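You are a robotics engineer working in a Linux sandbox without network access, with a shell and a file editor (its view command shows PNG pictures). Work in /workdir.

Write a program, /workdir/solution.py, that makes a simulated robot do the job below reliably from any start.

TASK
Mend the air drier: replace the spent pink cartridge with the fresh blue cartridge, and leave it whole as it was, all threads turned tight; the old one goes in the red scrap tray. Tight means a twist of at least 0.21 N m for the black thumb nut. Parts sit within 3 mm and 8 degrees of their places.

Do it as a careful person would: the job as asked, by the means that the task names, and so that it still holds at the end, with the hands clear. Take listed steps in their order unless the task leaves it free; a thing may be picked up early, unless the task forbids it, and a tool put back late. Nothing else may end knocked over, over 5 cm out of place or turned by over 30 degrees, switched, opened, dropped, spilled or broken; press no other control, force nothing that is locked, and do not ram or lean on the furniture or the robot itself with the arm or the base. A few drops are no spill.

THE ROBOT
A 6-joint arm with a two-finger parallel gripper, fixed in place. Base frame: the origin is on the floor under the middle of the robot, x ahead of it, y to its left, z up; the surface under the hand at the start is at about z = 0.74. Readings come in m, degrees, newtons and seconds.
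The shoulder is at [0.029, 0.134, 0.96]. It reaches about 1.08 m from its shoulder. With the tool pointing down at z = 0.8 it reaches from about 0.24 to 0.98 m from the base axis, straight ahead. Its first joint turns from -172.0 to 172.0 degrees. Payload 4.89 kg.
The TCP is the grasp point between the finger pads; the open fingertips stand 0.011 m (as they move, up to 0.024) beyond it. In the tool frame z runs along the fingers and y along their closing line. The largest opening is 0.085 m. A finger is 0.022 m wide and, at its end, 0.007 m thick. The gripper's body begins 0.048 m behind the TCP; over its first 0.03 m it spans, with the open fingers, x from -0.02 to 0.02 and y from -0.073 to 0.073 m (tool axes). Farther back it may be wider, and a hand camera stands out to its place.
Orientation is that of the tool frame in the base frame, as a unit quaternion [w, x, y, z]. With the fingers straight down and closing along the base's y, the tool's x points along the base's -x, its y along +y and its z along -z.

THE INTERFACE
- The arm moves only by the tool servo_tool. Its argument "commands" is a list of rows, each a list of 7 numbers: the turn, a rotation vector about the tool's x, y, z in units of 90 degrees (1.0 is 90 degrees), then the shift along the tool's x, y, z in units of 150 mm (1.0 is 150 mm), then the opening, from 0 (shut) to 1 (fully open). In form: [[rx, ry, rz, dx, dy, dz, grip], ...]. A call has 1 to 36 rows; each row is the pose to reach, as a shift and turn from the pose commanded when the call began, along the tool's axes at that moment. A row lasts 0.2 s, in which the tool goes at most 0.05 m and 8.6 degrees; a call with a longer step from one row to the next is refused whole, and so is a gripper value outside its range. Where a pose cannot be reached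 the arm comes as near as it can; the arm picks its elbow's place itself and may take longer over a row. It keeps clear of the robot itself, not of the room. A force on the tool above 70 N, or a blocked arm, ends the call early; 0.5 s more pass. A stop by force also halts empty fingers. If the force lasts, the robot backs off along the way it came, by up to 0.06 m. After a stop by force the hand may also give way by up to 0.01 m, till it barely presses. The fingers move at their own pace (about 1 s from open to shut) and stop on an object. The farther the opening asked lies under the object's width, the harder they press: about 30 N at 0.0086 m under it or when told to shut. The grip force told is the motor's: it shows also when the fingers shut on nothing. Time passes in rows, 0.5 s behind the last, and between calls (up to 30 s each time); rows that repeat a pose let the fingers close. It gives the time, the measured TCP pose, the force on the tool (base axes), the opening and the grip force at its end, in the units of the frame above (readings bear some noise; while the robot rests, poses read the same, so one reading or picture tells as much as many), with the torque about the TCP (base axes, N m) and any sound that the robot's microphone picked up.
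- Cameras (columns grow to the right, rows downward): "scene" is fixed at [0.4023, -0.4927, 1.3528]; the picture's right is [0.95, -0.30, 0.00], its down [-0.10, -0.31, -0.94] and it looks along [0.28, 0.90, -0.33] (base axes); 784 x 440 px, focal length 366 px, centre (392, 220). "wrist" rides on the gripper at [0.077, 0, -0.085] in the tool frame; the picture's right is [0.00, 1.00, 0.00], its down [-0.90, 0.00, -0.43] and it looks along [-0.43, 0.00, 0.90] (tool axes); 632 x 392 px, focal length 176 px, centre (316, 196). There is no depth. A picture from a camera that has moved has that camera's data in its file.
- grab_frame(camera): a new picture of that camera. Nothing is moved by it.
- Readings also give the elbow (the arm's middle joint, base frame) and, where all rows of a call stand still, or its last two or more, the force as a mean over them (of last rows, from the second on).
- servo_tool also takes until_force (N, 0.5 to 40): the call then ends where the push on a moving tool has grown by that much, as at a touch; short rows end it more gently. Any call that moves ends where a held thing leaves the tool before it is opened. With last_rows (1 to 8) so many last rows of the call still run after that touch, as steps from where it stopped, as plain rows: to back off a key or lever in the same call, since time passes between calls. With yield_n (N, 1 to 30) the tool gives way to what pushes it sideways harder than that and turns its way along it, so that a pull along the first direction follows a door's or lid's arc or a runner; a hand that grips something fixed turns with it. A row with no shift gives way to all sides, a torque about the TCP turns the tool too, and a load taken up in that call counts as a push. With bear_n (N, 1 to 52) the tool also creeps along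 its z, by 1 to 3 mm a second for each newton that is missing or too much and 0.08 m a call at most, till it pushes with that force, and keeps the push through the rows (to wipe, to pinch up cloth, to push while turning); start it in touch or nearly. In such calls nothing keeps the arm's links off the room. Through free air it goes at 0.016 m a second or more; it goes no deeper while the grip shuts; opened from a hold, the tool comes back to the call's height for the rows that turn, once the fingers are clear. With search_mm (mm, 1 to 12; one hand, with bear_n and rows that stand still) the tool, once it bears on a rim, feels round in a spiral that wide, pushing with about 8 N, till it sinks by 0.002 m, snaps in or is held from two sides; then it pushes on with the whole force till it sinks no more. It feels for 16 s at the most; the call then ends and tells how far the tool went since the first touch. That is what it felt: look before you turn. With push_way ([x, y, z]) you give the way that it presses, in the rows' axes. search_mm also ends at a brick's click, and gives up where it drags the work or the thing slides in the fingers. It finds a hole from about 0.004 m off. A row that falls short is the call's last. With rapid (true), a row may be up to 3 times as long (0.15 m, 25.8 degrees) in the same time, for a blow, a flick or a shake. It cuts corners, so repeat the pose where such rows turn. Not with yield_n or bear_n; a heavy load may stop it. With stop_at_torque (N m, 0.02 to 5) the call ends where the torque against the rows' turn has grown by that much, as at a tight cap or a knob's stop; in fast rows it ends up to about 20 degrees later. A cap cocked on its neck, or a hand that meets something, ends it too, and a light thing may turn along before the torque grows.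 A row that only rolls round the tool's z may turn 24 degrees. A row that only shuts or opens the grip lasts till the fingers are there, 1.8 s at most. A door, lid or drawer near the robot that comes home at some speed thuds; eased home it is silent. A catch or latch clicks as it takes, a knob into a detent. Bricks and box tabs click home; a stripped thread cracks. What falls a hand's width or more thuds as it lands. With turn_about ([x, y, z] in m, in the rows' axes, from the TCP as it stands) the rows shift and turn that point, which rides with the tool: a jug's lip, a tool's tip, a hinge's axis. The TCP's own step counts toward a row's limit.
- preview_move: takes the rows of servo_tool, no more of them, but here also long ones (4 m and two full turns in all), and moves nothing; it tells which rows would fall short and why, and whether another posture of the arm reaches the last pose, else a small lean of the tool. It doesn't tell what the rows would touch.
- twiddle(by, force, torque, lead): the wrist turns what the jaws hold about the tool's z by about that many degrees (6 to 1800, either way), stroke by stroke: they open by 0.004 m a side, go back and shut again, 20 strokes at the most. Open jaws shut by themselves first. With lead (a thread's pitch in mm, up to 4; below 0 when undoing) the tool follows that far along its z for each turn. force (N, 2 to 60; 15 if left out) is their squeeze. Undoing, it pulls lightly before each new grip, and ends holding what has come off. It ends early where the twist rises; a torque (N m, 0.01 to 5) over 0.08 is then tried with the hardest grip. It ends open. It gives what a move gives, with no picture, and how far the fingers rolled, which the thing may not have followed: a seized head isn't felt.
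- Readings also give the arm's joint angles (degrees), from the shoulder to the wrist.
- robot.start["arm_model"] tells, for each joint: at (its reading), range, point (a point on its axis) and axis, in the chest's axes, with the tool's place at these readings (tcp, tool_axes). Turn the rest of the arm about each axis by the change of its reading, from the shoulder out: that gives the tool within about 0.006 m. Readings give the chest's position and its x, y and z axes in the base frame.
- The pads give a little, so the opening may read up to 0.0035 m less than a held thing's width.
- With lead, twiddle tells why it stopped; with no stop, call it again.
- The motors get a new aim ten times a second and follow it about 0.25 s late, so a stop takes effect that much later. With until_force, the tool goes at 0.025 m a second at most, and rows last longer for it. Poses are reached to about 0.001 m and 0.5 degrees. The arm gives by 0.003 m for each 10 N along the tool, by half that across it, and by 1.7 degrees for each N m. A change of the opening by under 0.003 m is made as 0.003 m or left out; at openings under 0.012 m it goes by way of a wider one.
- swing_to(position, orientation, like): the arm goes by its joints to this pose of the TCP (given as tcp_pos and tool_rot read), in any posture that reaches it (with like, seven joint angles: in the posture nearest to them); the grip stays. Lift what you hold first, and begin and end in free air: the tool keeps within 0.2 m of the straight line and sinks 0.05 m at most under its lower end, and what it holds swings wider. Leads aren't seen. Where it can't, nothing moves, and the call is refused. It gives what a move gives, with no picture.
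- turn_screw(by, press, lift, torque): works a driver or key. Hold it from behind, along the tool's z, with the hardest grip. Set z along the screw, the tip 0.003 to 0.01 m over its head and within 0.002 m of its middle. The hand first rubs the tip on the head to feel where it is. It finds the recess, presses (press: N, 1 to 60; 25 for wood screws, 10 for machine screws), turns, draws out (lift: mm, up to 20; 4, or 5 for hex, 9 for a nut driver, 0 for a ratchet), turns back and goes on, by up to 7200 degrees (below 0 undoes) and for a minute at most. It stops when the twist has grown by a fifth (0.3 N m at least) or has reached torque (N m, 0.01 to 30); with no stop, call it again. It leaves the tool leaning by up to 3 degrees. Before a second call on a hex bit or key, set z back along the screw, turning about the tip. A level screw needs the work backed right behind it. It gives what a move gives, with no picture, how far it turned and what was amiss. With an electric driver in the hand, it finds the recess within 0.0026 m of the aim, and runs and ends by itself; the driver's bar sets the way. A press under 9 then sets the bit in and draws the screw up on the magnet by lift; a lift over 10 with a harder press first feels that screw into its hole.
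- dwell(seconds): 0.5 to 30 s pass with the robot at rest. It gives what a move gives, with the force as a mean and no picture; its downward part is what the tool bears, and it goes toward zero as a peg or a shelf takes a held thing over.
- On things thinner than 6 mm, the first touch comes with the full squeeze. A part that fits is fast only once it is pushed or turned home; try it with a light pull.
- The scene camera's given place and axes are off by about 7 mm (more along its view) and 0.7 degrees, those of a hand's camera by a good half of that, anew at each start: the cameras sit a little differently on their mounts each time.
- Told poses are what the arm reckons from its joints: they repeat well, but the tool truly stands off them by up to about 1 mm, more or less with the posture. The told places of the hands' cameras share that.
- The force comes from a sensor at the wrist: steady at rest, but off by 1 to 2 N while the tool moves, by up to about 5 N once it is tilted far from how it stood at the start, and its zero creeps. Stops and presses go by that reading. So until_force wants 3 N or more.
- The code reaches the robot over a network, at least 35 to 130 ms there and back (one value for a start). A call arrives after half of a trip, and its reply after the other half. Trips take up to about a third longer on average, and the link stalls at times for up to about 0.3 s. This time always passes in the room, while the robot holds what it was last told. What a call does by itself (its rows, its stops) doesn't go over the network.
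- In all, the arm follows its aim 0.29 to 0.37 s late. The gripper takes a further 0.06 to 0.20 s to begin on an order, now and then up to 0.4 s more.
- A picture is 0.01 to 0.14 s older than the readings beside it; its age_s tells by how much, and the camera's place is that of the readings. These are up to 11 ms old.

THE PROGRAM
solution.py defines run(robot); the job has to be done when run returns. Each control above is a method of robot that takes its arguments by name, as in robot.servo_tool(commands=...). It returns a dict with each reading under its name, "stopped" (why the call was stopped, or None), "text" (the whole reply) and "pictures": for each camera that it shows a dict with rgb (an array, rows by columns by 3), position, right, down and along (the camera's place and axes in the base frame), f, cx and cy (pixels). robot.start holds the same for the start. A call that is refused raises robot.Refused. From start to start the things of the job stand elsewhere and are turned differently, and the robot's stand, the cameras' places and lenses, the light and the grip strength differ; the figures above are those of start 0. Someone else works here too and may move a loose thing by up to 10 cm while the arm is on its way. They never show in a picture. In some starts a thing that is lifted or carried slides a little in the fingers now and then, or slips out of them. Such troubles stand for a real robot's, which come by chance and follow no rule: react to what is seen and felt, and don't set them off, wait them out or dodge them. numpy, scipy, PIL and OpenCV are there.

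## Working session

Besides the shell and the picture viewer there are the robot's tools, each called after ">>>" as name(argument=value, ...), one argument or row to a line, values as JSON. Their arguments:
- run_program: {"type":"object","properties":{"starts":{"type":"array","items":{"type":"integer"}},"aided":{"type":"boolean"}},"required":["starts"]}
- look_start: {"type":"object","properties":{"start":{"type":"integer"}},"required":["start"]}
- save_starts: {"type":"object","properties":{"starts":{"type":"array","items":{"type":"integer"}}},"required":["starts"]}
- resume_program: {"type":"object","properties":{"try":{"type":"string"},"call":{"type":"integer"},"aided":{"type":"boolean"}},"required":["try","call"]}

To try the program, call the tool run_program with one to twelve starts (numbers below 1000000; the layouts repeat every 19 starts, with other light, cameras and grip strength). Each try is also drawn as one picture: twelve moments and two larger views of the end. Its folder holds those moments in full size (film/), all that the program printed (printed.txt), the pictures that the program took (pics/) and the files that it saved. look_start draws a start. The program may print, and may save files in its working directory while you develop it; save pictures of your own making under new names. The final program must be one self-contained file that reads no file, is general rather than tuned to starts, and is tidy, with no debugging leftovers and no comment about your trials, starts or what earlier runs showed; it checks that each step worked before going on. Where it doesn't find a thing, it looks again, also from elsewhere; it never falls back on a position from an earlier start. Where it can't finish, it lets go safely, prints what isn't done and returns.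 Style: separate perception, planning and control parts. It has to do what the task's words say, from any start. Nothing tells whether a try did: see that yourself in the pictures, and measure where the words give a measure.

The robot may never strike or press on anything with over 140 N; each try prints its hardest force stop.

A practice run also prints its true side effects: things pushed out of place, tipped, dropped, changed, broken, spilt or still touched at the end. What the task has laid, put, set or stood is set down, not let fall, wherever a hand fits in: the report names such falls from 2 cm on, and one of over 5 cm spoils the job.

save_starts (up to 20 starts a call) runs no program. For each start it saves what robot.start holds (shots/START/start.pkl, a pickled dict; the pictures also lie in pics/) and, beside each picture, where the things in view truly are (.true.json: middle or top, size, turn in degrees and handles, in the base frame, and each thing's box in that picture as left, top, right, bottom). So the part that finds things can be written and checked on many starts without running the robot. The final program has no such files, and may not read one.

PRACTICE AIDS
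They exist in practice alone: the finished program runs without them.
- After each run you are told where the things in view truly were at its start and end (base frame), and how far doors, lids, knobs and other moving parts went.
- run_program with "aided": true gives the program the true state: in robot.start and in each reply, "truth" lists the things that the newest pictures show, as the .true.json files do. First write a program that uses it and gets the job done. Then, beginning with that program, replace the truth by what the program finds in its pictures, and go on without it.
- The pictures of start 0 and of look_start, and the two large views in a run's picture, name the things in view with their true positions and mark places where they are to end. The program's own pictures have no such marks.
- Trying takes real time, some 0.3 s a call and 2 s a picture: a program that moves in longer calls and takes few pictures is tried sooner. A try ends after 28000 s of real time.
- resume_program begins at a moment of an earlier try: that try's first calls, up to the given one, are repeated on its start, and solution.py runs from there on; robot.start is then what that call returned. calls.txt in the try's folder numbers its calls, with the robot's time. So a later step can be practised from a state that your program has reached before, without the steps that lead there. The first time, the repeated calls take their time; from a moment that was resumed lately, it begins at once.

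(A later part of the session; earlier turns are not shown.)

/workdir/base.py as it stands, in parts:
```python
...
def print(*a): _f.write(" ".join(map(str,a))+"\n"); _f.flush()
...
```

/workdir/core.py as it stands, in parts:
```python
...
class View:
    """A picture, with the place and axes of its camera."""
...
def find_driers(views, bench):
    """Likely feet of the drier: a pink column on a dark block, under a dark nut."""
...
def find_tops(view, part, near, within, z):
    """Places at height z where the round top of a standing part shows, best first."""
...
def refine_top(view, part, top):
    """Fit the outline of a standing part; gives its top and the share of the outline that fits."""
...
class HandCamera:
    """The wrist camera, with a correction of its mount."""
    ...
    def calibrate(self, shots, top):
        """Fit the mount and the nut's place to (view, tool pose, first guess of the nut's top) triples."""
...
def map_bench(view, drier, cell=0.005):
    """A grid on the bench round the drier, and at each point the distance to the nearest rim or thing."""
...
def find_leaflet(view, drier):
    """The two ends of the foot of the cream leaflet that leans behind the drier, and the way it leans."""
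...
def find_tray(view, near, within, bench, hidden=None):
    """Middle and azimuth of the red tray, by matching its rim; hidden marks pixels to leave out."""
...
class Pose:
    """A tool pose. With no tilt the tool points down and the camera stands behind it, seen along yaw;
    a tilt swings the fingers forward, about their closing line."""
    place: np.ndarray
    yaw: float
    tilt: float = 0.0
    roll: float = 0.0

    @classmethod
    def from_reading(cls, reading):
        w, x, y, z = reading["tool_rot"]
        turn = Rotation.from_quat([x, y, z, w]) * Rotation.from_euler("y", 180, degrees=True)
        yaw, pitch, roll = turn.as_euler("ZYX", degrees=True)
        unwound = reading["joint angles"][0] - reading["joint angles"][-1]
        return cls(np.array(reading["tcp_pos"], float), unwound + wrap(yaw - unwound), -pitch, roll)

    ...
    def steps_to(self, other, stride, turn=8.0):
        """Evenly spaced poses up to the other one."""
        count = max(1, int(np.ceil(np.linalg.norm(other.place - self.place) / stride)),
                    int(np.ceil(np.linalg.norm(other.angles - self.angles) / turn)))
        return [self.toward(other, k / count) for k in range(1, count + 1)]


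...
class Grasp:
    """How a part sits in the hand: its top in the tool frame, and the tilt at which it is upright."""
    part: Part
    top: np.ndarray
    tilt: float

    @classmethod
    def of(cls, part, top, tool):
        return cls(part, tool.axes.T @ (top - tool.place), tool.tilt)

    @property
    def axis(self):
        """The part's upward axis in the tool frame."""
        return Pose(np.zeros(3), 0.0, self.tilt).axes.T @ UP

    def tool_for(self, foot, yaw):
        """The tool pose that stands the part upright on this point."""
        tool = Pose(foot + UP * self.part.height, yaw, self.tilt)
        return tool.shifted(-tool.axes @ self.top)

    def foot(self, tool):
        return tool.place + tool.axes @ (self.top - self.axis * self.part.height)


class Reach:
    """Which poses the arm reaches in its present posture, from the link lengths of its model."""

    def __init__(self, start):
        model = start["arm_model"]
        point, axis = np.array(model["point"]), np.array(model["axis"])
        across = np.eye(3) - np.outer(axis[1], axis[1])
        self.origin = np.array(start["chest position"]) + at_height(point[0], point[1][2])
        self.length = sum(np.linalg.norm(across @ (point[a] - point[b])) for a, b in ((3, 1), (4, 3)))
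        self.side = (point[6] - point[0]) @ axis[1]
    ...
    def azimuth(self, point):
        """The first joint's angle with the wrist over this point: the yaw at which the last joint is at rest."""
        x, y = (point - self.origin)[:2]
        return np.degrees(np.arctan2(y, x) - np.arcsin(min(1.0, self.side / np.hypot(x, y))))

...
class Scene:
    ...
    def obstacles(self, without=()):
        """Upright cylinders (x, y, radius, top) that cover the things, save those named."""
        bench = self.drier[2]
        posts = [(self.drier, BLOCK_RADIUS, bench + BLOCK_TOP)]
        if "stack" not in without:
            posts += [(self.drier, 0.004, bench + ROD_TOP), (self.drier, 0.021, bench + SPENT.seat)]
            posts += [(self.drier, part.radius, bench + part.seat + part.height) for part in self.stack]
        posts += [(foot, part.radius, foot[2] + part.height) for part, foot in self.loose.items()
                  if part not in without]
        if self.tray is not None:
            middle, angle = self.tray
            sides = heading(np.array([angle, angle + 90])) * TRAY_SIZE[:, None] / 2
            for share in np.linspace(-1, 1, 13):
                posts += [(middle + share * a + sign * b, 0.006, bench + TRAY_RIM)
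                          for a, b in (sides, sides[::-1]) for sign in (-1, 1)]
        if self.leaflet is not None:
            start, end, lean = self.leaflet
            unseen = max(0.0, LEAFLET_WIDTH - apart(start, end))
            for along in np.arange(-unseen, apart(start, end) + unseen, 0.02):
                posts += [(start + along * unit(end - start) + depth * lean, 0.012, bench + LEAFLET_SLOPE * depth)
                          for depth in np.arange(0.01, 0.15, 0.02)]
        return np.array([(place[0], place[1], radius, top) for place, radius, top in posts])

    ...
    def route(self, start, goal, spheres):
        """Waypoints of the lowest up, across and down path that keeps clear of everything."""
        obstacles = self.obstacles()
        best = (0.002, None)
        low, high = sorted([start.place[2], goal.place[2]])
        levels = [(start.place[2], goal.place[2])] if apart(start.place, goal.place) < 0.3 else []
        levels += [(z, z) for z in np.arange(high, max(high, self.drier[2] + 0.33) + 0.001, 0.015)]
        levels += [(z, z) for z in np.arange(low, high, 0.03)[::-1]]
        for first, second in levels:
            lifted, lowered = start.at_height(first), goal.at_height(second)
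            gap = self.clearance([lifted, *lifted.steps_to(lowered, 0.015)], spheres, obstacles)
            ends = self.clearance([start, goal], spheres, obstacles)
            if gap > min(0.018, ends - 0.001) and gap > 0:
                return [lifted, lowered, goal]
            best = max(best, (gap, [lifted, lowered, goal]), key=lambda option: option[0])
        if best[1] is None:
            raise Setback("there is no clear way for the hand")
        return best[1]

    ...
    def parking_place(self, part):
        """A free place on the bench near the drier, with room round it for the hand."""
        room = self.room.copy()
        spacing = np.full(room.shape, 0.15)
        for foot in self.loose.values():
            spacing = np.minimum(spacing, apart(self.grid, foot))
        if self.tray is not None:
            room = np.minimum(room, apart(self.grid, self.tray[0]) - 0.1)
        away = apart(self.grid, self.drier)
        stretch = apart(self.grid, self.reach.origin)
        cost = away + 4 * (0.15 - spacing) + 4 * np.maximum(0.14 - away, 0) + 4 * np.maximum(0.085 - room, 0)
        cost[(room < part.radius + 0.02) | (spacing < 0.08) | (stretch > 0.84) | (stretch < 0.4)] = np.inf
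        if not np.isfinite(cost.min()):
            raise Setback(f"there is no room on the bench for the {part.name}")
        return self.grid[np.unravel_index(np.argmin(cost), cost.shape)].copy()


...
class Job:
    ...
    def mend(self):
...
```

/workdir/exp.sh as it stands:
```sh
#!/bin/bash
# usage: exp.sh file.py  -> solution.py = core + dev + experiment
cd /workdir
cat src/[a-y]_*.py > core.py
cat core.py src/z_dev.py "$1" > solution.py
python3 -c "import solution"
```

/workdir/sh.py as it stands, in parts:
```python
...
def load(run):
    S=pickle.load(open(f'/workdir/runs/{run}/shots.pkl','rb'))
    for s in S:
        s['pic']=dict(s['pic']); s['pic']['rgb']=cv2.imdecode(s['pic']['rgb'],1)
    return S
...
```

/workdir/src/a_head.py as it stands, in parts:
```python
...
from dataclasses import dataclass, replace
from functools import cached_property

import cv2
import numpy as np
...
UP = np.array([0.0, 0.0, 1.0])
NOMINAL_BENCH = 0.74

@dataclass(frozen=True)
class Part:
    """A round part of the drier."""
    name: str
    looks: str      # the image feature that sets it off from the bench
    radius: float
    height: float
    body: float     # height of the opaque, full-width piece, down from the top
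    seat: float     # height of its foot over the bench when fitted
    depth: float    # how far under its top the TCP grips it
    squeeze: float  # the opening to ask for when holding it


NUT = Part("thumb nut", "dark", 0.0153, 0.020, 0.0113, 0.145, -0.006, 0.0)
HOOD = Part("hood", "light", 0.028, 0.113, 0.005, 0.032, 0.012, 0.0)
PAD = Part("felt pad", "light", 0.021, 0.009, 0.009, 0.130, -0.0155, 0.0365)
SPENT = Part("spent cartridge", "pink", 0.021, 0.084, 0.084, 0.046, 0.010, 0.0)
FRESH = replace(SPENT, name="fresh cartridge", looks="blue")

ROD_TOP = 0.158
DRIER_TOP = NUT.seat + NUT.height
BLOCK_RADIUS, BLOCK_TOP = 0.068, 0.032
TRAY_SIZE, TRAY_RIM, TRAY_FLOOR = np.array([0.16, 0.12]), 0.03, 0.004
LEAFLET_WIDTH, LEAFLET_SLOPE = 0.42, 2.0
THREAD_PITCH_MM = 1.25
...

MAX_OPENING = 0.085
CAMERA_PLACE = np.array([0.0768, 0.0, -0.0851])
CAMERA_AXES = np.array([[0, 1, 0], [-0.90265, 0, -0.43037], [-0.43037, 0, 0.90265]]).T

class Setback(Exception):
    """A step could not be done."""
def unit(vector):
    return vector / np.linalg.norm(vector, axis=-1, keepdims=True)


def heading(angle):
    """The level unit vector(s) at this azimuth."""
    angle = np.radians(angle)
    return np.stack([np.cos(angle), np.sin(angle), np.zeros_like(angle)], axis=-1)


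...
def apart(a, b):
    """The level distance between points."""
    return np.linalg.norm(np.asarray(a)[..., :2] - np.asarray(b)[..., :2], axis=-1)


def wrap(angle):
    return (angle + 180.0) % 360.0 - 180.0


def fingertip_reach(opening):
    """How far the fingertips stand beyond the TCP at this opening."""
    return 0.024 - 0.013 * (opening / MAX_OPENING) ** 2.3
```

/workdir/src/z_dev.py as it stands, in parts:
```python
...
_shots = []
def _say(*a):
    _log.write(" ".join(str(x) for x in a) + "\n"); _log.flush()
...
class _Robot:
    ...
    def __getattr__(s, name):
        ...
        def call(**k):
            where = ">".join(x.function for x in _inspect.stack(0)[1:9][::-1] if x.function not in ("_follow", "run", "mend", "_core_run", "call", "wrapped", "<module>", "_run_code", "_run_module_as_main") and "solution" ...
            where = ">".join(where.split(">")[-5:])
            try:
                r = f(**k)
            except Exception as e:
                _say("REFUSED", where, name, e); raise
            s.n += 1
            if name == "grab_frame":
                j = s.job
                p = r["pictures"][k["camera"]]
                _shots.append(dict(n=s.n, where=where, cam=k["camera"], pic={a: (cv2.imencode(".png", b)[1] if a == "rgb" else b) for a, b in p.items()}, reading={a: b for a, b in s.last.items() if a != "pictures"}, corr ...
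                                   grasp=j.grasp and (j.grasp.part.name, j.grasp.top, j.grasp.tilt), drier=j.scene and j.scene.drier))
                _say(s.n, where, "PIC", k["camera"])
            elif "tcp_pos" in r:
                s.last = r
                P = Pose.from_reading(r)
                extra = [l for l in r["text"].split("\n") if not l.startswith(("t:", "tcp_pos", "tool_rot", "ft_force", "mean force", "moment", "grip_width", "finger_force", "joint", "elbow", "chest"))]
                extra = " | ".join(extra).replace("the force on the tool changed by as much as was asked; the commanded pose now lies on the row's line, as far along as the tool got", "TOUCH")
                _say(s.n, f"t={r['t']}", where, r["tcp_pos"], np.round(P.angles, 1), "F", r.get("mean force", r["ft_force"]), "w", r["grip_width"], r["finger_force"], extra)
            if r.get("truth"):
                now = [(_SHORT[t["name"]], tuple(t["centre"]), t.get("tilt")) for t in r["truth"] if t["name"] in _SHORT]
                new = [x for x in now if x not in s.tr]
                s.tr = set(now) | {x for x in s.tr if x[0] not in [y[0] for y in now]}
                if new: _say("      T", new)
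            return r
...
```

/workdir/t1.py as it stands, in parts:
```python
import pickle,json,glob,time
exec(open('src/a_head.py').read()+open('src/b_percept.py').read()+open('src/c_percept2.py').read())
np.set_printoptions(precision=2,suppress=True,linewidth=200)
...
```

View /workdir/pics/a.png

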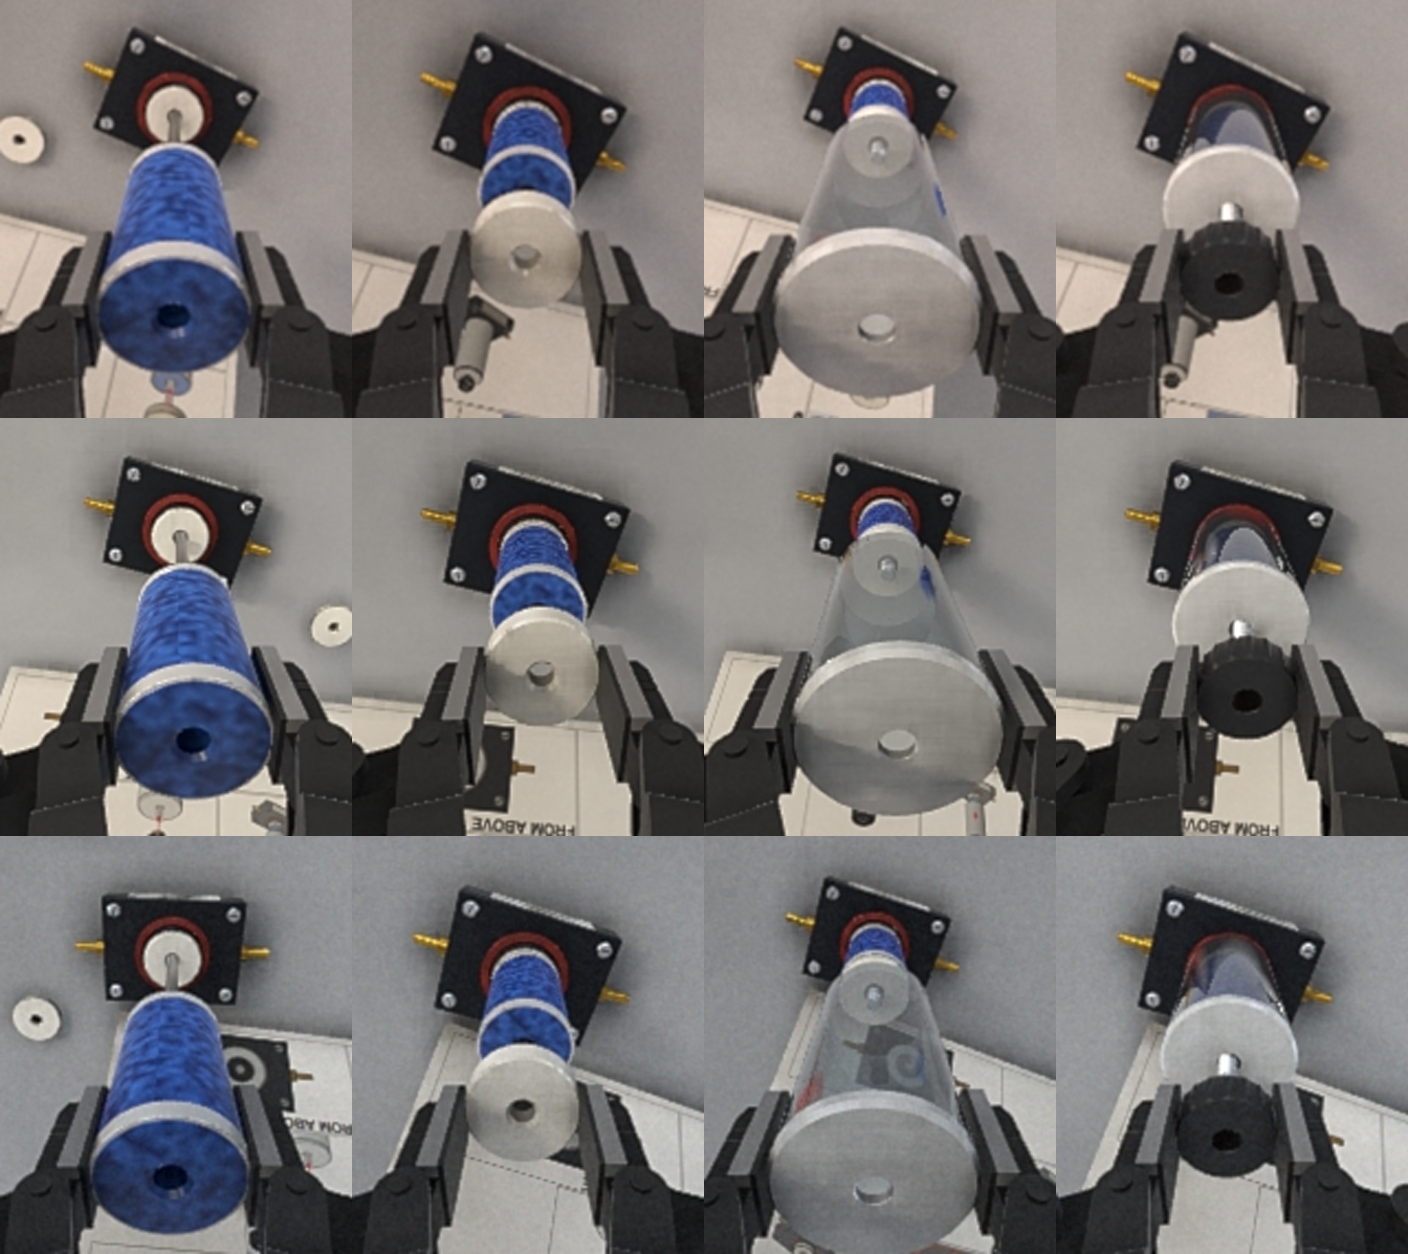

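```bash
cd /workdir && mkdir -p v1 && cp src/*.py v1/ && python3 - <<'EOF'
import pickle,numpy as np
s=pickle.load(open('shots/0/start.pkl','rb'))
m=s['arm_model']
for k in m: print(k,np.round(np.array(m[k]),3).tolist())
print(s['chest position'])
EOF
ls runs/011_start3/film runs/011_start3/pics | head -40; python3 -V
```

```text
at [13.13, -11.13, 0.0, 93.14, 82.12, 90.05, 13.1]
range [[-170.0, 170.0], [-95.0, 112.0], [0.0, 0.0], [2.0, 164.0], [-66.0, 273.0], [-170.0, 170.0], [-175.0, 175.0]]
point [[0.06, 0.0, 0.0], [0.029, 0.134, 0.0], [0.029, 0.134, 0.0], [-0.022, -0.012, 0.417], [0.357, 0.076, 0.472], [0.328, 0.2, 0.472], [0.425, 0.223, 0.372]]
axis [[0.0, 0.0, 1.0], [-0.227, 0.974, 0.0], [0.0, 0.0, 0.0], [-0.227, 0.974, 0.0], [0.227, -0.974, 0.0], [-0.974, -0.227, -0.002], [0.002, -0.0, -1.0]]
runs/011_start3/film:
00_0s.png
01_8s.png
02_25s.png
03_31s.png
04_103s.png
05_167s.png
06_241s.png
07_255s.png
08_269s.png
09_286s.png
10_318s.png
11_320s.png

runs/011_start3/pics:
000_scene.json
000_scene.png
000_wrist.json
000_wrist.png
002_wrist.json
002_wrist.png
004_wrist.json
004_wrist.png
007_wrist.json
007_wrist.png
009_wrist.json
009_wrist.png
012_wrist.json
012_wrist.png
014_wrist.json
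014_wrist.png
031_wrist.json
031_wrist.png
044_wrist.json
044_wrist.png
056_wrist.json
056_wrist.png
070_wrist.json
070_wrist.png
075_wrist.json
Python 3.13.15Traceback (most recent call last):
    return bound(*args, **kwds)
numpy._core._exceptions._UFuncOutputCastingError: Cannot cast ufunc 'multiply' output from dtype('float64') to dtype('bool') with casting rule 'same_kind'

During handling of the above exception, another exception occurred:

Traceback (most recent call last):
  File "<stdin>", line 4, in <module>
numpy._core._exceptions._UFuncOutputCastingError: Cannot cast ufunc 'multiply' output from dtype('float64') to dtype('bool') with casting rule 'same_kind'
```

```bash
cd /workdir && python3 - <<'EOF'
p='src/a_head.py'
s=open(p).read()
s=s.replace('''def fingertip_reach(opening):''','''@dataclass(frozen=True)
class Lie:
    """How a round part lies: the middle of its top face, and its axis from foot to top."""
    top: np.ndarray
    axis: np.ndarray

    @classmethod
    def standing(cls, part, foot):
        return cls(foot + UP * part.height, UP)

    def at_depth(self, depth):
        return self.top - np.multiply.outer(depth, self.axis)

    @property
    def lean(self):
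        return np.degrees(np.arccos(np.clip(self.axis[2], -1, 1)))


def fingertip_reach(opening):''')
open(p,'w').write(s)
EOF
cat > src/d_plan.py <<'EOF'
# ----------------------------------------------------------------------------------------------
# Planning
# ----------------------------------------------------------------------------------------------

@dataclass(frozen=True)
class Pose:
    """A tool pose. With no tilt the tool points down and the camera stands behind it, seen along yaw;
    a tilt swings the fingers forward, about their closing line."""
    place: np.ndarray
    yaw: float
    tilt: float = 0.0
    roll: float = 0.0

    @classmethod
    def from_reading(cls, reading):
        w, x, y, z = reading["tool_rot"]
        turn = Rotation.from_quat([x, y, z, w]) * Rotation.from_euler("y", 180, degrees=True)
        yaw, pitch, roll = turn.as_euler("ZYX", degrees=True)
        unwound = reading["joint angles"][0] - reading["joint angles"][-1]
        return cls(np.array(reading["tcp_pos"], float), unwound + wrap(yaw - unwound), -pitch, roll)

    @property
    def angles(self):
        return np.array([self.yaw, self.tilt, self.roll])

    @cached_property
    def axes(self):
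        return Rotation.from_euler("ZYX", self.angles * [1, -1, 1], degrees=True).as_matrix() * [-1, 1, -1]

    def locate(self, points):
        """Points of the tool frame, in the base frame."""
        return self.place + points @ self.axes.T

    def shifted(self, shift):
        return replace(self, place=self.place + shift)

    def at_height(self, z):
        return replace(self, place=at_height(self.place, z))

    def toward(self, other, share):
        return Pose(self.place + share * (other.place - self.place),
                    *(self.angles + share * (other.angles - self.angles)))

    def steps_to(self, other, stride):
        """Evenly spaced poses up to the other one."""
        count = max(1, int(np.ceil(np.linalg.norm(other.place - self.place) / stride)),
                    int(np.ceil(np.linalg.norm(other.angles - self.angles) / 8)))
        return [self.toward(other, k / count) for k in range(1, count + 1)]


@dataclass(frozen=True)
class Grasp:
    """How a part sits in the hand: its top in the tool frame, and the tilt at which it is upright."""
    part: Part
    top: np.ndarray
    tilt: float

    @classmethod
    def of(cls, part, lie, tool):
        """The grasp on a part that the fingers have centred between them."""
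        x, _, z = lie.axis @ tool.axes
        return cls(part, (lie.top - tool.place) @ tool.axes * [1, 0, 1], np.degrees(np.arctan2(-x, -z)))

    @property
    def axis(self):
        return -np.array([np.sin(np.radians(self.tilt)), 0, np.cos(np.radians(self.tilt))])

    def lie(self, tool):
        return Lie(tool.locate(self.top), tool.axes @ self.axis)

    def foot(self, tool):
        return self.lie(tool).at_depth(self.part.height)

    def tool_for(self, point, yaw, lean=0.0):
        """The tool pose that rests the part on this point, upright or leaning along yaw."""
        tool = Pose(np.zeros(3), yaw, self.tilt - lean)
        lie = self.lie(tool)
        rise = self.part.height / 2 * abs(lie.axis[2]) + self.part.radius * apart(lie.axis, UP)
        return tool.shifted(point + UP * rise - lie.at_depth(self.part.height / 2))


class Reach:
    """Which poses the arm reaches in its present posture, from the link lengths of its model."""

    def __init__(self, start):
        model = start["arm_model"]
        point, axis = np.array(model["point"]), np.array(model["axis"])
        across = np.eye(3) - np.outer(axis[1], axis[1])
        self.origin = np.array(start["chest position"]) + at_height(point[0], point[1][2])
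        self.length = sum(np.linalg.norm(across @ (point[a] - point[b])) for a, b in ((3, 1), (4, 3)))
        self.side = (point[6] - point[0]) @ axis[1]
        self.link = abs((point[6] - point[5]) @ axis[5])
        self.hand = abs((np.array(model["tcp"]) - point[5]) @ axis[6])

    def azimuth(self, point):
        """The first joint's angle with the wrist over this point: the yaw at which the last joint is at rest."""
        x, y = (point - self.origin)[:2]
        return np.degrees(np.arctan2(y, x) - np.arcsin(min(1.0, self.side / np.hypot(x, y))))

    def wrist(self, pose):
        """The middles of the wrist's two housings, and the end of the forearm."""
        outer = pose.place - self.hand * pose.axes[:, 2]
        normal = heading(self.azimuth(outer) + 90)
        inner = outer - self.link * unit(np.cross(pose.axes[:, 2], normal))
        return np.array([outer, inner, inner - self.side * normal])

    def allows(self, pose):
        outer, inner, forearm = self.wrist(pose)
        azimuth, link = self.azimuth(outer), unit(outer - inner)
        last = np.degrees(np.arctan2(-pose.axes[:, 1] @ link, pose.axes[:, 1] @ np.cross(link, pose.axes[:, 2])))
        last = pose.yaw - azimuth + wrap(last - pose.yaw + azimuth)
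        return (np.linalg.norm(forearm - self.origin) < self.length - 0.005 and apart(outer, self.origin) > 0.33
                and abs(last) < 168 and abs(azimuth) < 165)

    def nearest(self, pose):
        """The pose, moved toward the middle of the arm's range as far as is needed to reach it."""
        out = at_height(pose.place - self.origin, 0)
        step = 0.005 * unit(out) * np.sign(0.6 - np.linalg.norm(out))
        return next((moved for moved in (pose.shifted(k * step) for k in range(80)) if self.allows(moved)), pose)


def finger_spheres(opening):
    """Spheres (x, y, z, radius) in the tool frame that cover the fingers."""
    half, tip, spheres = opening / 2, fingertip_reach(opening), []
    for side in (-1, 1):
        spheres += [(x, side * (half + 0.004), z, 0.004) for x in (-0.008, 0.008) for z in (tip - 0.004, tip - 0.018)]
        spheres += [(0, side * (half + 0.013), tip - 0.04, 0.016), (0, side * (half / 2 + 0.031), -0.06, 0.022)]
    return np.array(spheres)


def hand_spheres(opening, grasp=None):
    """Spheres in the tool frame that cover the hand, its camera and what it holds."""
    spheres = [*finger_spheres(opening), (0, 0, -0.11, 0.045), (0, 0, -0.16, 0.045), (0, 0, -0.075, 0.03),
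               (0.085, 0, -0.098, 0.026), (0.055, 0, -0.112, 0.02), (-0.05, 0, -0.115, 0.028)]
    if grasp is not None:
        part, rim = grasp.part, min(0.008, grasp.part.height / 2)
        across = np.cross(grasp.axis, [0, 1, 0])
        for down in np.linspace(rim, part.height - rim, int(part.height / 0.03) + 2):
            for x, y, _ in heading(np.arange(0.0, 360, 45)) * (part.radius - rim):
                spheres.append((*(grasp.top - down * grasp.axis + x * across + [0, y, 0]), rim))
    return np.array(spheres)


class Scene:
    """What stands on the bench, and how the hand gets about among it."""

    def __init__(self, reach, drier):
        self.reach = reach
        self.drier = drier
        self.bench = drier[2]
        self.stack = [SPENT, PAD, HOOD, NUT]
        self.loose = {}
        self.tray = self.leaflet = self.grid = self.room = None

    def seated(self, part):
        return Lie.standing(part, self.drier + UP * part.seat)

    def obstacles(self, without=()):
        """Upright cylinders (x, y, radius, top) that cover the things, save those named."""
        posts = [(self.drier, BLOCK_RADIUS, self.bench + BLOCK_TOP)]
        if "stack" not in without:
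            posts += [(self.drier, 0.004, self.bench + ROD_TOP), (self.drier, 0.021, self.bench + SPENT.seat)]
            posts += [(self.drier, part.radius, self.seated(part).top[2]) for part in self.stack]
        for part, lie in self.loose.items():
            if part not in without:
                posts += [(point, part.radius, point[2] + part.radius * apart(lie.axis, UP))
                          for point in lie.at_depth(np.linspace(0, part.height, 5))]
        if self.tray is not None:
            middle, angle = self.tray
            sides = heading(np.array([angle, angle + 90])) * TRAY_SIZE[:, None] / 2
            for share in np.linspace(-1, 1, 13):
                posts += [(middle + share * a + sign * b, 0.006, self.bench + TRAY_RIM)
                          for a, b in (sides, sides[::-1]) for sign in (-1, 1)]
        if self.leaflet is not None:
            start, end, lean = self.leaflet
            unseen = max(0.0, LEAFLET_WIDTH - apart(start, end))
            for along in np.arange(-unseen, apart(start, end) + unseen, 0.02):
                posts += [(start + along * unit(end - start) + depth * lean, 0.012, self.bench + LEAFLET_SLOPE * depth)
                          for depth in np.arange(0.01, 0.15, 0.02)]
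        return np.array([(place[0], place[1], radius, top) for place, radius, top in posts])

    def gap(self, pose, spheres, obstacles):
        """The least gap between the obstacles and the hand and wrist; -1 out of reach or in the bench."""
        centres = np.vstack([pose.locate(spheres[:, :3]), self.reach.wrist(pose)])[:, None]
        radii = np.append(spheres[:, 3], [WRIST_RADIUS] * 3)[:, None]
        if (centres[..., 2] - radii).min() < self.bench - 0.005 or not self.reach.allows(pose):
            return -1.0
        beside = np.maximum(apart(centres, obstacles) - obstacles[:, 2], 0)
        above = np.maximum(centres[..., 2] - obstacles[:, 3], 0)
        return float((np.hypot(beside, above) - radii).min())

    def route(self, start, goal, spheres, level):
        """The lowest up, across and down path, at this level or higher, that keeps clear of everything."""
        obstacles = self.obstacles()
        ends = [(end.place, self.gap(end, spheres, obstacles)) for end in (start, goal)]

        def shortfall(pose):
            wanted = min(gap + np.linalg.norm(pose.place - place) / 2 for place, gap in ends)
            return min(0.02, wanted - 0.002) - self.gap(pose, spheres, obstacles)

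        best = (0.016, None)
        lowest = max(level, min(start.place[2], goal.place[2]))
        for z in np.arange(lowest, max(lowest, self.bench + 0.35) + 0.001, 0.02):
            corners = [start, *(end.at_height(max(z, end.place[2])) for end in (start, goal)), goal]
            path = [self.reach.nearest(pose) for a, b in pairwise(corners) for pose in (*a.steps_to(b, 0.02), b)]
            best = min(best, (max(map(shortfall, path)), path), key=lambda option: option[0])
            if best[0] <= 0:
                break
        if best[1] is None or ends[1][1] == -1:
            raise Setback("there is no clear way for the hand")
        return best[1]

    def clearest(self, options, spheres, without=()):
        """Of (effort, poses) options, the poses that best combine little effort with room for the hand."""
        obstacles, best = self.obstacles(without), (np.inf, None)
        for effort, poses in sorted(options, key=lambda option: option[0]):
            if effort >= best[0]:
                break
            gap = min(self.gap(pose, spheres, obstacles) for pose in poses)
            if gap > 0.002:
                best = min(best, (effort + 1200 * max(0.0, 0.02 - gap), poses), key=lambda option: option[0])
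        if best[1] is None:
            raise Setback("the hand has no room there")
        return best[1]

    def yaws(self, point):
        """Yaws for the tool at this point, each with its effort."""
        return [(abs(turn) / 15, self.reach.azimuth(point) + turn) for turn in range(-165, 166, 15)]

    def upright_grip(self, part, top, lift, without):
        """A pose to grip an upright part in, and the same lifted."""
        tilts = range(-30, 31, 10) if part.depth > 0 else [0]
        grips = [(effort + abs(tilt) / 2.5, Pose(top - UP * part.depth, yaw, tilt))
                 for effort, yaw in self.yaws(top) for tilt in tilts]
        options = [(effort, [pose, pose.shifted(UP * lift)]) for effort, pose in grips]
        return self.clearest(options, hand_spheres(part.opening), without)

    def resting_yaw(self, grasp, point, lean=0.0, without=()):
        """A yaw at which the hand has room to rest the held part on this point and to let go."""
        options = [(effort, [grasp.tool_for(point + UP * z, yaw, lean) for z in (0, 0.03, 0.06)])
                   for effort, yaw in self.yaws(point)]
        return self.clearest(options, hand_spheres(grasp.part.opening), without)[0].yaw

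    def parking_place(self, part):
        """A free place on the bench near the drier, with room round it for the hand."""
        room = self.room.copy()
        spacing = np.full(room.shape, 0.15)
        for other, lie in self.loose.items():
            if other is not part:
                for end in lie.at_depth(np.array([0, other.height])):
                    spacing = np.minimum(spacing, apart(self.grid, end))
        if self.tray is not None:
            room = np.minimum(room, apart(self.grid, self.tray[0]) - 0.1)
        away = apart(self.grid, self.drier)
        stretch = apart(self.grid, self.reach.origin)
        cost = away + 4 * (0.15 - spacing) + 4 * np.maximum(0.14 - away, 0) + 4 * np.maximum(0.085 - room, 0)
        cost[(room < part.radius + 0.02) | (spacing < 0.08) | (stretch > 0.84) | (stretch < 0.4)] = np.inf
        if not np.isfinite(cost.min()):
            raise Setback(f"there is no room on the bench for the {part.name}")
        return self.grid[np.unravel_index(np.argmin(cost), cost.shape)].copy()


EOF
python3 - <<'EOF'
p='/workdir/src/a_head.py'
s=open(p).read()
s=s.replace("from functools import cached_property\n","from functools import cached_property\nfrom itertools import pairwise\n")
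s=s.replace("MAX_OPENING = 0.085\n","MAX_OPENING = 0.085\nWRIST_RADIUS = 0.065\n")
s=s.replace('''    squeeze: float  # the opening to ask for when holding it
''','''    squeeze: float  # the opening to ask for when holding it

    @property
    def opening(self):
        """The opening at which the fingers pass it freely."""
        return 2 * self.radius + 0.022
''')
open(p,'w').write(s)
EOF
cat > src/e_control.py <<'EOF'
# ----------------------------------------------------------------------------------------------
# Control
# ----------------------------------------------------------------------------------------------

class Arm:
    """Moves of the tool to poses in the base frame."""

    def __init__(self, robot):
        self.robot = robot
        self.reading = robot.start
        self.aim = self.pose
        self.opening = min(robot.start["grip_width"], MAX_OPENING)

    @property
    def pose(self):
        return Pose.from_reading(self.reading)

    @property
    def width(self):
        return self.reading["grip_width"]

    def holds(self, part):
        return -0.008 < self.width - 2 * part.radius < 0.004 and self.reading["finger_force"] > 0.7

    def _row(self, pose):
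        turn = Rotation.from_matrix(self.aim.axes.T @ pose.axes).as_rotvec(degrees=True) / 90
        shift = self.aim.axes.T @ (pose.place - self.aim.place) / 0.15
        return [float(value) for value in (*turn, *shift, self.opening / MAX_OPENING)]

    def follow(self, poses, **options):
        """Go through the poses; true if nothing stopped the tool."""
        for first in range(0, len(poses), 36):
            chunk = poses[first:first + 36]
            self.reading = self.robot.servo_tool(commands=[self._row(pose) for pose in chunk], **options)
            if self.reading["stopped"] or "bear_n" in options:
                self.aim = self.pose
                return False
            self.aim = chunk[-1]
        if np.linalg.norm(self.pose.place - self.aim.place) < 0.002:
            self.aim = self.aim.toward(self.pose, 0.3)
        return True

    def move(self, goal, stride=0.02):
        return self.follow([*self.aim.steps_to(goal, stride), goal])

    def feel(self, goal, force=4.0, stride=0.004):
        """Go slowly toward the goal; true if the tool met something on the way."""
        return not self.follow(self.aim.steps_to(goal, stride), until_force=force)

    def grip(self, opening):
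        self.opening = min(opening, MAX_OPENING)
        self.follow([self.aim] * 2)

    def search(self, push):
        """Press down on a rim and feel round for the hole."""
        way = [float(value) for value in self.aim.axes.T @ -UP]
        self.follow([self.aim] * 3, bear_n=push, search_mm=6, push_way=way)

    def twiddle(self, **options):
        """Turn what is between the fingers; gives why it stopped, if it did."""
        self.reading = self.robot.twiddle(**options)
        self.aim = self.pose
        self.opening = 0.0 if self.reading["finger_force"] > 3 else min(self.width, MAX_OPENING)
        return self.reading["stopped"]


class Job:
    """The steps of the repair."""

    def __init__(self, robot):
        self.robot = robot
        self.arm = Arm(robot)
        self.reach = Reach(robot.start)
        self.camera = HandCamera()
        self.scene = None
        self.grasp = None

    # Looking

    def look(self):
        return self.camera.view(self.robot.grab_frame(camera="wrist")["pictures"]["wrist"], self.arm.pose)

    def spot_drier(self):
        """Find the drier; gives the top of its nut and the overview that shows it."""
        def sightings():
            yield [View(picture) for picture in self.robot.start["pictures"].values()]
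            for azimuth in (0.0, -50.0, -100.0, 50.0, 100.0):
                self.swing_over(0.75 * heading(azimuth))
                yield [self.look(), View(self.robot.grab_frame(camera="scene")["pictures"]["scene"])]

        for views in sightings():
            for guess in find_driers(views, NOMINAL_BENCH):
                self.swing_over(guess)
                view = self.look()
                for foot in find_driers([view], NOMINAL_BENCH)[:1]:
                    for top, _ in find_tops(view, NUT, foot, 0.045, NOMINAL_BENCH + DRIER_TOP)[:1]:
                        return top, view
        raise Setback("the drier was not found")

    def swing_over(self, point):
        """Go to a high pose from which the camera has the bench round this point in view."""
        yaw = self.reach.azimuth(point)
        goal = Pose(at_height(point, NOMINAL_BENCH + 0.36) - 0.14 * heading(yaw), yaw)
        self.arm.follow([self.reach.nearest(pose) for pose in (*self.arm.aim.steps_to(goal, 0.025), goal)])

    def survey(self):
        """Find the drier, calibrate the camera on its nut and map the bench."""
        top, overview = self.spot_drier()
        shots = [(overview, self.arm.pose, top)]
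        rest = self.reach.azimuth(top)
        for rise, turn, ahead in ((0.095, 0, -0.02), (0.035, 100, 0.077), (0.035, 160, 0), (0.035, -90, 0),
                                  (0.035, 0, 0)):
            pose = Pose(top + UP * rise + ahead * heading(rest + turn), rest + turn)
            if self.reach.allows(pose):
                self.arm.move(pose)
                view = self.look()
                shots += [(view, self.arm.pose, seen) for seen, _ in find_tops(view, NUT, top, 0.025, top[2])[:1]]
        top, _ = self.camera.calibrate(shots, top)
        top = at_height(top, self.touch_nut(top))
        top, fit = self.camera.calibrate(shots, top)
        if np.sum(fit > 0.5) < 4:
            raise Setback("the thumb nut was not seen clearly")
        self.scene = scene = Scene(self.reach, top - UP * DRIER_TOP)
        views = [view for view, _, _ in shots]
        scene.grid, scene.room = map_bench(overview, scene.drier)
        scene.leaflet = find_leaflet(views[1], scene.drier)
        for view in views:
            if scene.tray is None:
                scene.tray = find_tray(view, scene.drier, 0.5, scene.bench)
            if FRESH not in scene.loose:
                self.sight(view, FRESH, scene.drier, 0.45)

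    def touch_nut(self, top):
        """The height of the nut's top, felt with the shut fingers."""
        over = Pose(top + UP * 0.045, self.reach.azimuth(top))
        self.arm.move(over)
        self.arm.grip(0.0)
        if not self.arm.feel(over.shifted(-UP * 0.04), stride=0.003):
            raise Setback("the thumb nut is not where it was seen")
        height = self.arm.pose.place[2] - fingertip_reach(0.0)
        self.arm.move(over)
        return height

    def sight(self, view, part, near, within):
        """Note where the part stands, if the view shows it upright on the bench."""
        for top, _ in find_tops(view, part, near, within, self.scene.bench + part.height):
            top, share = refine_top(view, part, top)
            if share > 0.72:
                self.scene.loose[part] = Lie(top, UP)
                return True
        return False

    def refresh(self):
        """Look, and note where the loose things are now; gives those that were seen."""
        view = self.look()
        return [part for part, lie in list(self.scene.loose.items())
                if part is not SPENT and self.sight(view, part, lie.top, 0.13)]

    def study(self, point, height):
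        """Views of a point from up to three sides, with the tool this high over the bench."""
        views = []
        for turn in (-100, 0, 100):
            yaw = self.reach.azimuth(point) + turn
            back = 0.45 * (height - CAMERA_PLACE[2]) - CAMERA_PLACE[0]
            try:
                self.travel(self.reach.nearest(Pose(at_height(point, self.scene.bench + height) - back * heading(yaw), yaw)))
            except Setback:
                continue
            views.append(self.look())
        return views

    # Moving

    def travel(self, goal):
        level = 0.0 if self.grasp else self.scene.bench + HOOD.height + 0.035
        for _ in range(3):
            arrived = self.arm.follow(self.scene.route(self.arm.aim, goal, hand_spheres(self.arm.width, self.grasp), level))
            self.check_hold()
            if arrived:
                return
        raise Setback("the arm was stopped on its way")

    def lift(self, height):
        goal = self.arm.aim.shifted(UP * height)
        for _ in range(3):
            arrived = self.arm.move(goal, stride=0.01)
            self.check_hold()
            if arrived:
                return
        raise Setback("the arm was stopped on its way")

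    def check_hold(self):
        if self.grasp is not None and not self.arm.holds(self.grasp.part):
            part, self.grasp = self.grasp.part, None
            raise Setback(f"the {part.name} has left the fingers")

    def take(self, part, lie, pose):
        """From above, close the open fingers on the part."""
        if self.arm.feel(pose, force=5.0):
            self.lift(0.04)
            raise Setback(f"the fingers met something on the way to the {part.name}")
        self.arm.grip(part.squeeze)
        if not self.arm.holds(part):
            self.release(part)
            raise Setback(f"the fingers missed the {part.name}")
        self.grasp = Grasp.of(part, lie, self.arm.aim)

    def release(self, part):
        """Open the fingers and lift them clear of the part."""
        self.arm.grip(part.opening)
        self.grasp = None
        self.lift(part.depth + 0.055)

    # Steps

    def unscrew(self):
        pose = Pose(self.scene.seated(NUT).top - UP * NUT.depth, self.reach.azimuth(self.scene.drier))
        self.travel(pose.shifted(UP * 0.035))
        self.arm.grip(NUT.opening)
        self.arm.feel(pose)
        for _ in range(6):
            self.arm.twiddle(by=-1800, force=20, lead=-THREAD_PITCH_MM)
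            if self.arm.holds(NUT):
                break
        else:
            raise Setback("the thumb nut does not come off")
        self.grasp = Grasp(NUT, np.array([0, 0, -NUT.depth]), 0.0)
        self.scene.stack.remove(NUT)
        self.lift(0.025)

    def take_off(self, part):
        """Grip the topmost part of the stack and draw it off the rod."""
        lie, lift = self.scene.seated(part), ROD_TOP + 0.015 - part.seat
        pose, _ = self.scene.upright_grip(part, lie.top, lift, without=["stack"])
        self.travel(pose.at_height(self.scene.bench + ROD_TOP + 0.045))
        self.arm.grip(part.opening)
        self.take(part, lie, pose)
        self.scene.stack.remove(part)
        self.lift(lift)

    def fetch(self, part):
        """Pick the part up from the bench."""
        self.refresh()
        self.arm.grip(part.opening + 0.006)
        for _ in range(4):
            top = self.scene.loose[part].top
            pose, hover = self.scene.upright_grip(part, top, part.depth + 0.055, without=[part])
            self.travel(hover)
            if part in self.refresh() and apart(self.scene.loose[part].top, top) < 0.008:
                break
        else:
            raise Setback(f"the {part.name} was not found")
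        lie = self.scene.loose[part]
        self.take(part, lie, pose.shifted(lie.top - top))
        del self.scene.loose[part]
        self.lift(0.025)


def run(robot):
    job = Job(robot)
    job.mend()
EOF
cat > exp/e2.py <<'EOF'

def _mend(self):
    rng = np.random.default_rng(int(self.robot.start["pictures"]["scene"]["rgb"].sum()) % 100000)
    names = {NUT: "black thumb nut", HOOD: "clear drier hood", PAD: "felt pad", SPENT: "spent pink cartridge", FRESH: "fresh blue cartridge"}
    self.survey()
    for part in (NUT, HOOD, PAD, SPENT, FRESH):
        for attempt in range(3):
            try:
                if part is NUT: self.unscrew()
                elif part is FRESH: self.fetch(part)
                else: self.take_off(part)
                break
            except Setback:
                if part is not FRESH and part not in self.scene.stack: self.scene.stack.append(part)
        else:
            continue
        self.look()
        foot = self.scene.parking_place(part)
        yaw = self.scene.resting_yaw(self.grasp, foot)
        lean = rng.choice([0, 8, -20, 30, -45]); h = rng.uniform(0.03, 0.13)
        try:
            self.travel(self.grasp.tool_for(foot + UP * h, yaw + rng.uniform(-60, 60), lean))
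        except Setback:
            if self.grasp: self.travel(self.grasp.tool_for(foot + UP * h, yaw, 0))
        _say("DROP", part.name, foot, lean, h)
        self.look()
        self.arm.grip(0.085); self.grasp = None
        self.scene.loose[part] = Lie.standing(part, foot)
        self.study(foot, 0.33)
        t = [x for s in _shots[-3:] for x in s["truth"] if x["name"] == names[part] and not (part is PAD and apart(x["centre"], self.scene.drier) < 0.01)]
        _say("LANDED", part.name, t[-1:] )
        if t:
            c = np.array(t[-1]["centre"])
            self.scene.loose[part] = Lie.standing(part, at_height(c, self.scene.bench))
            self.study(c, 0.2)
Job.mend = _mend
EOF
./exp.sh exp/e2.py
```

```text
(no output)
```

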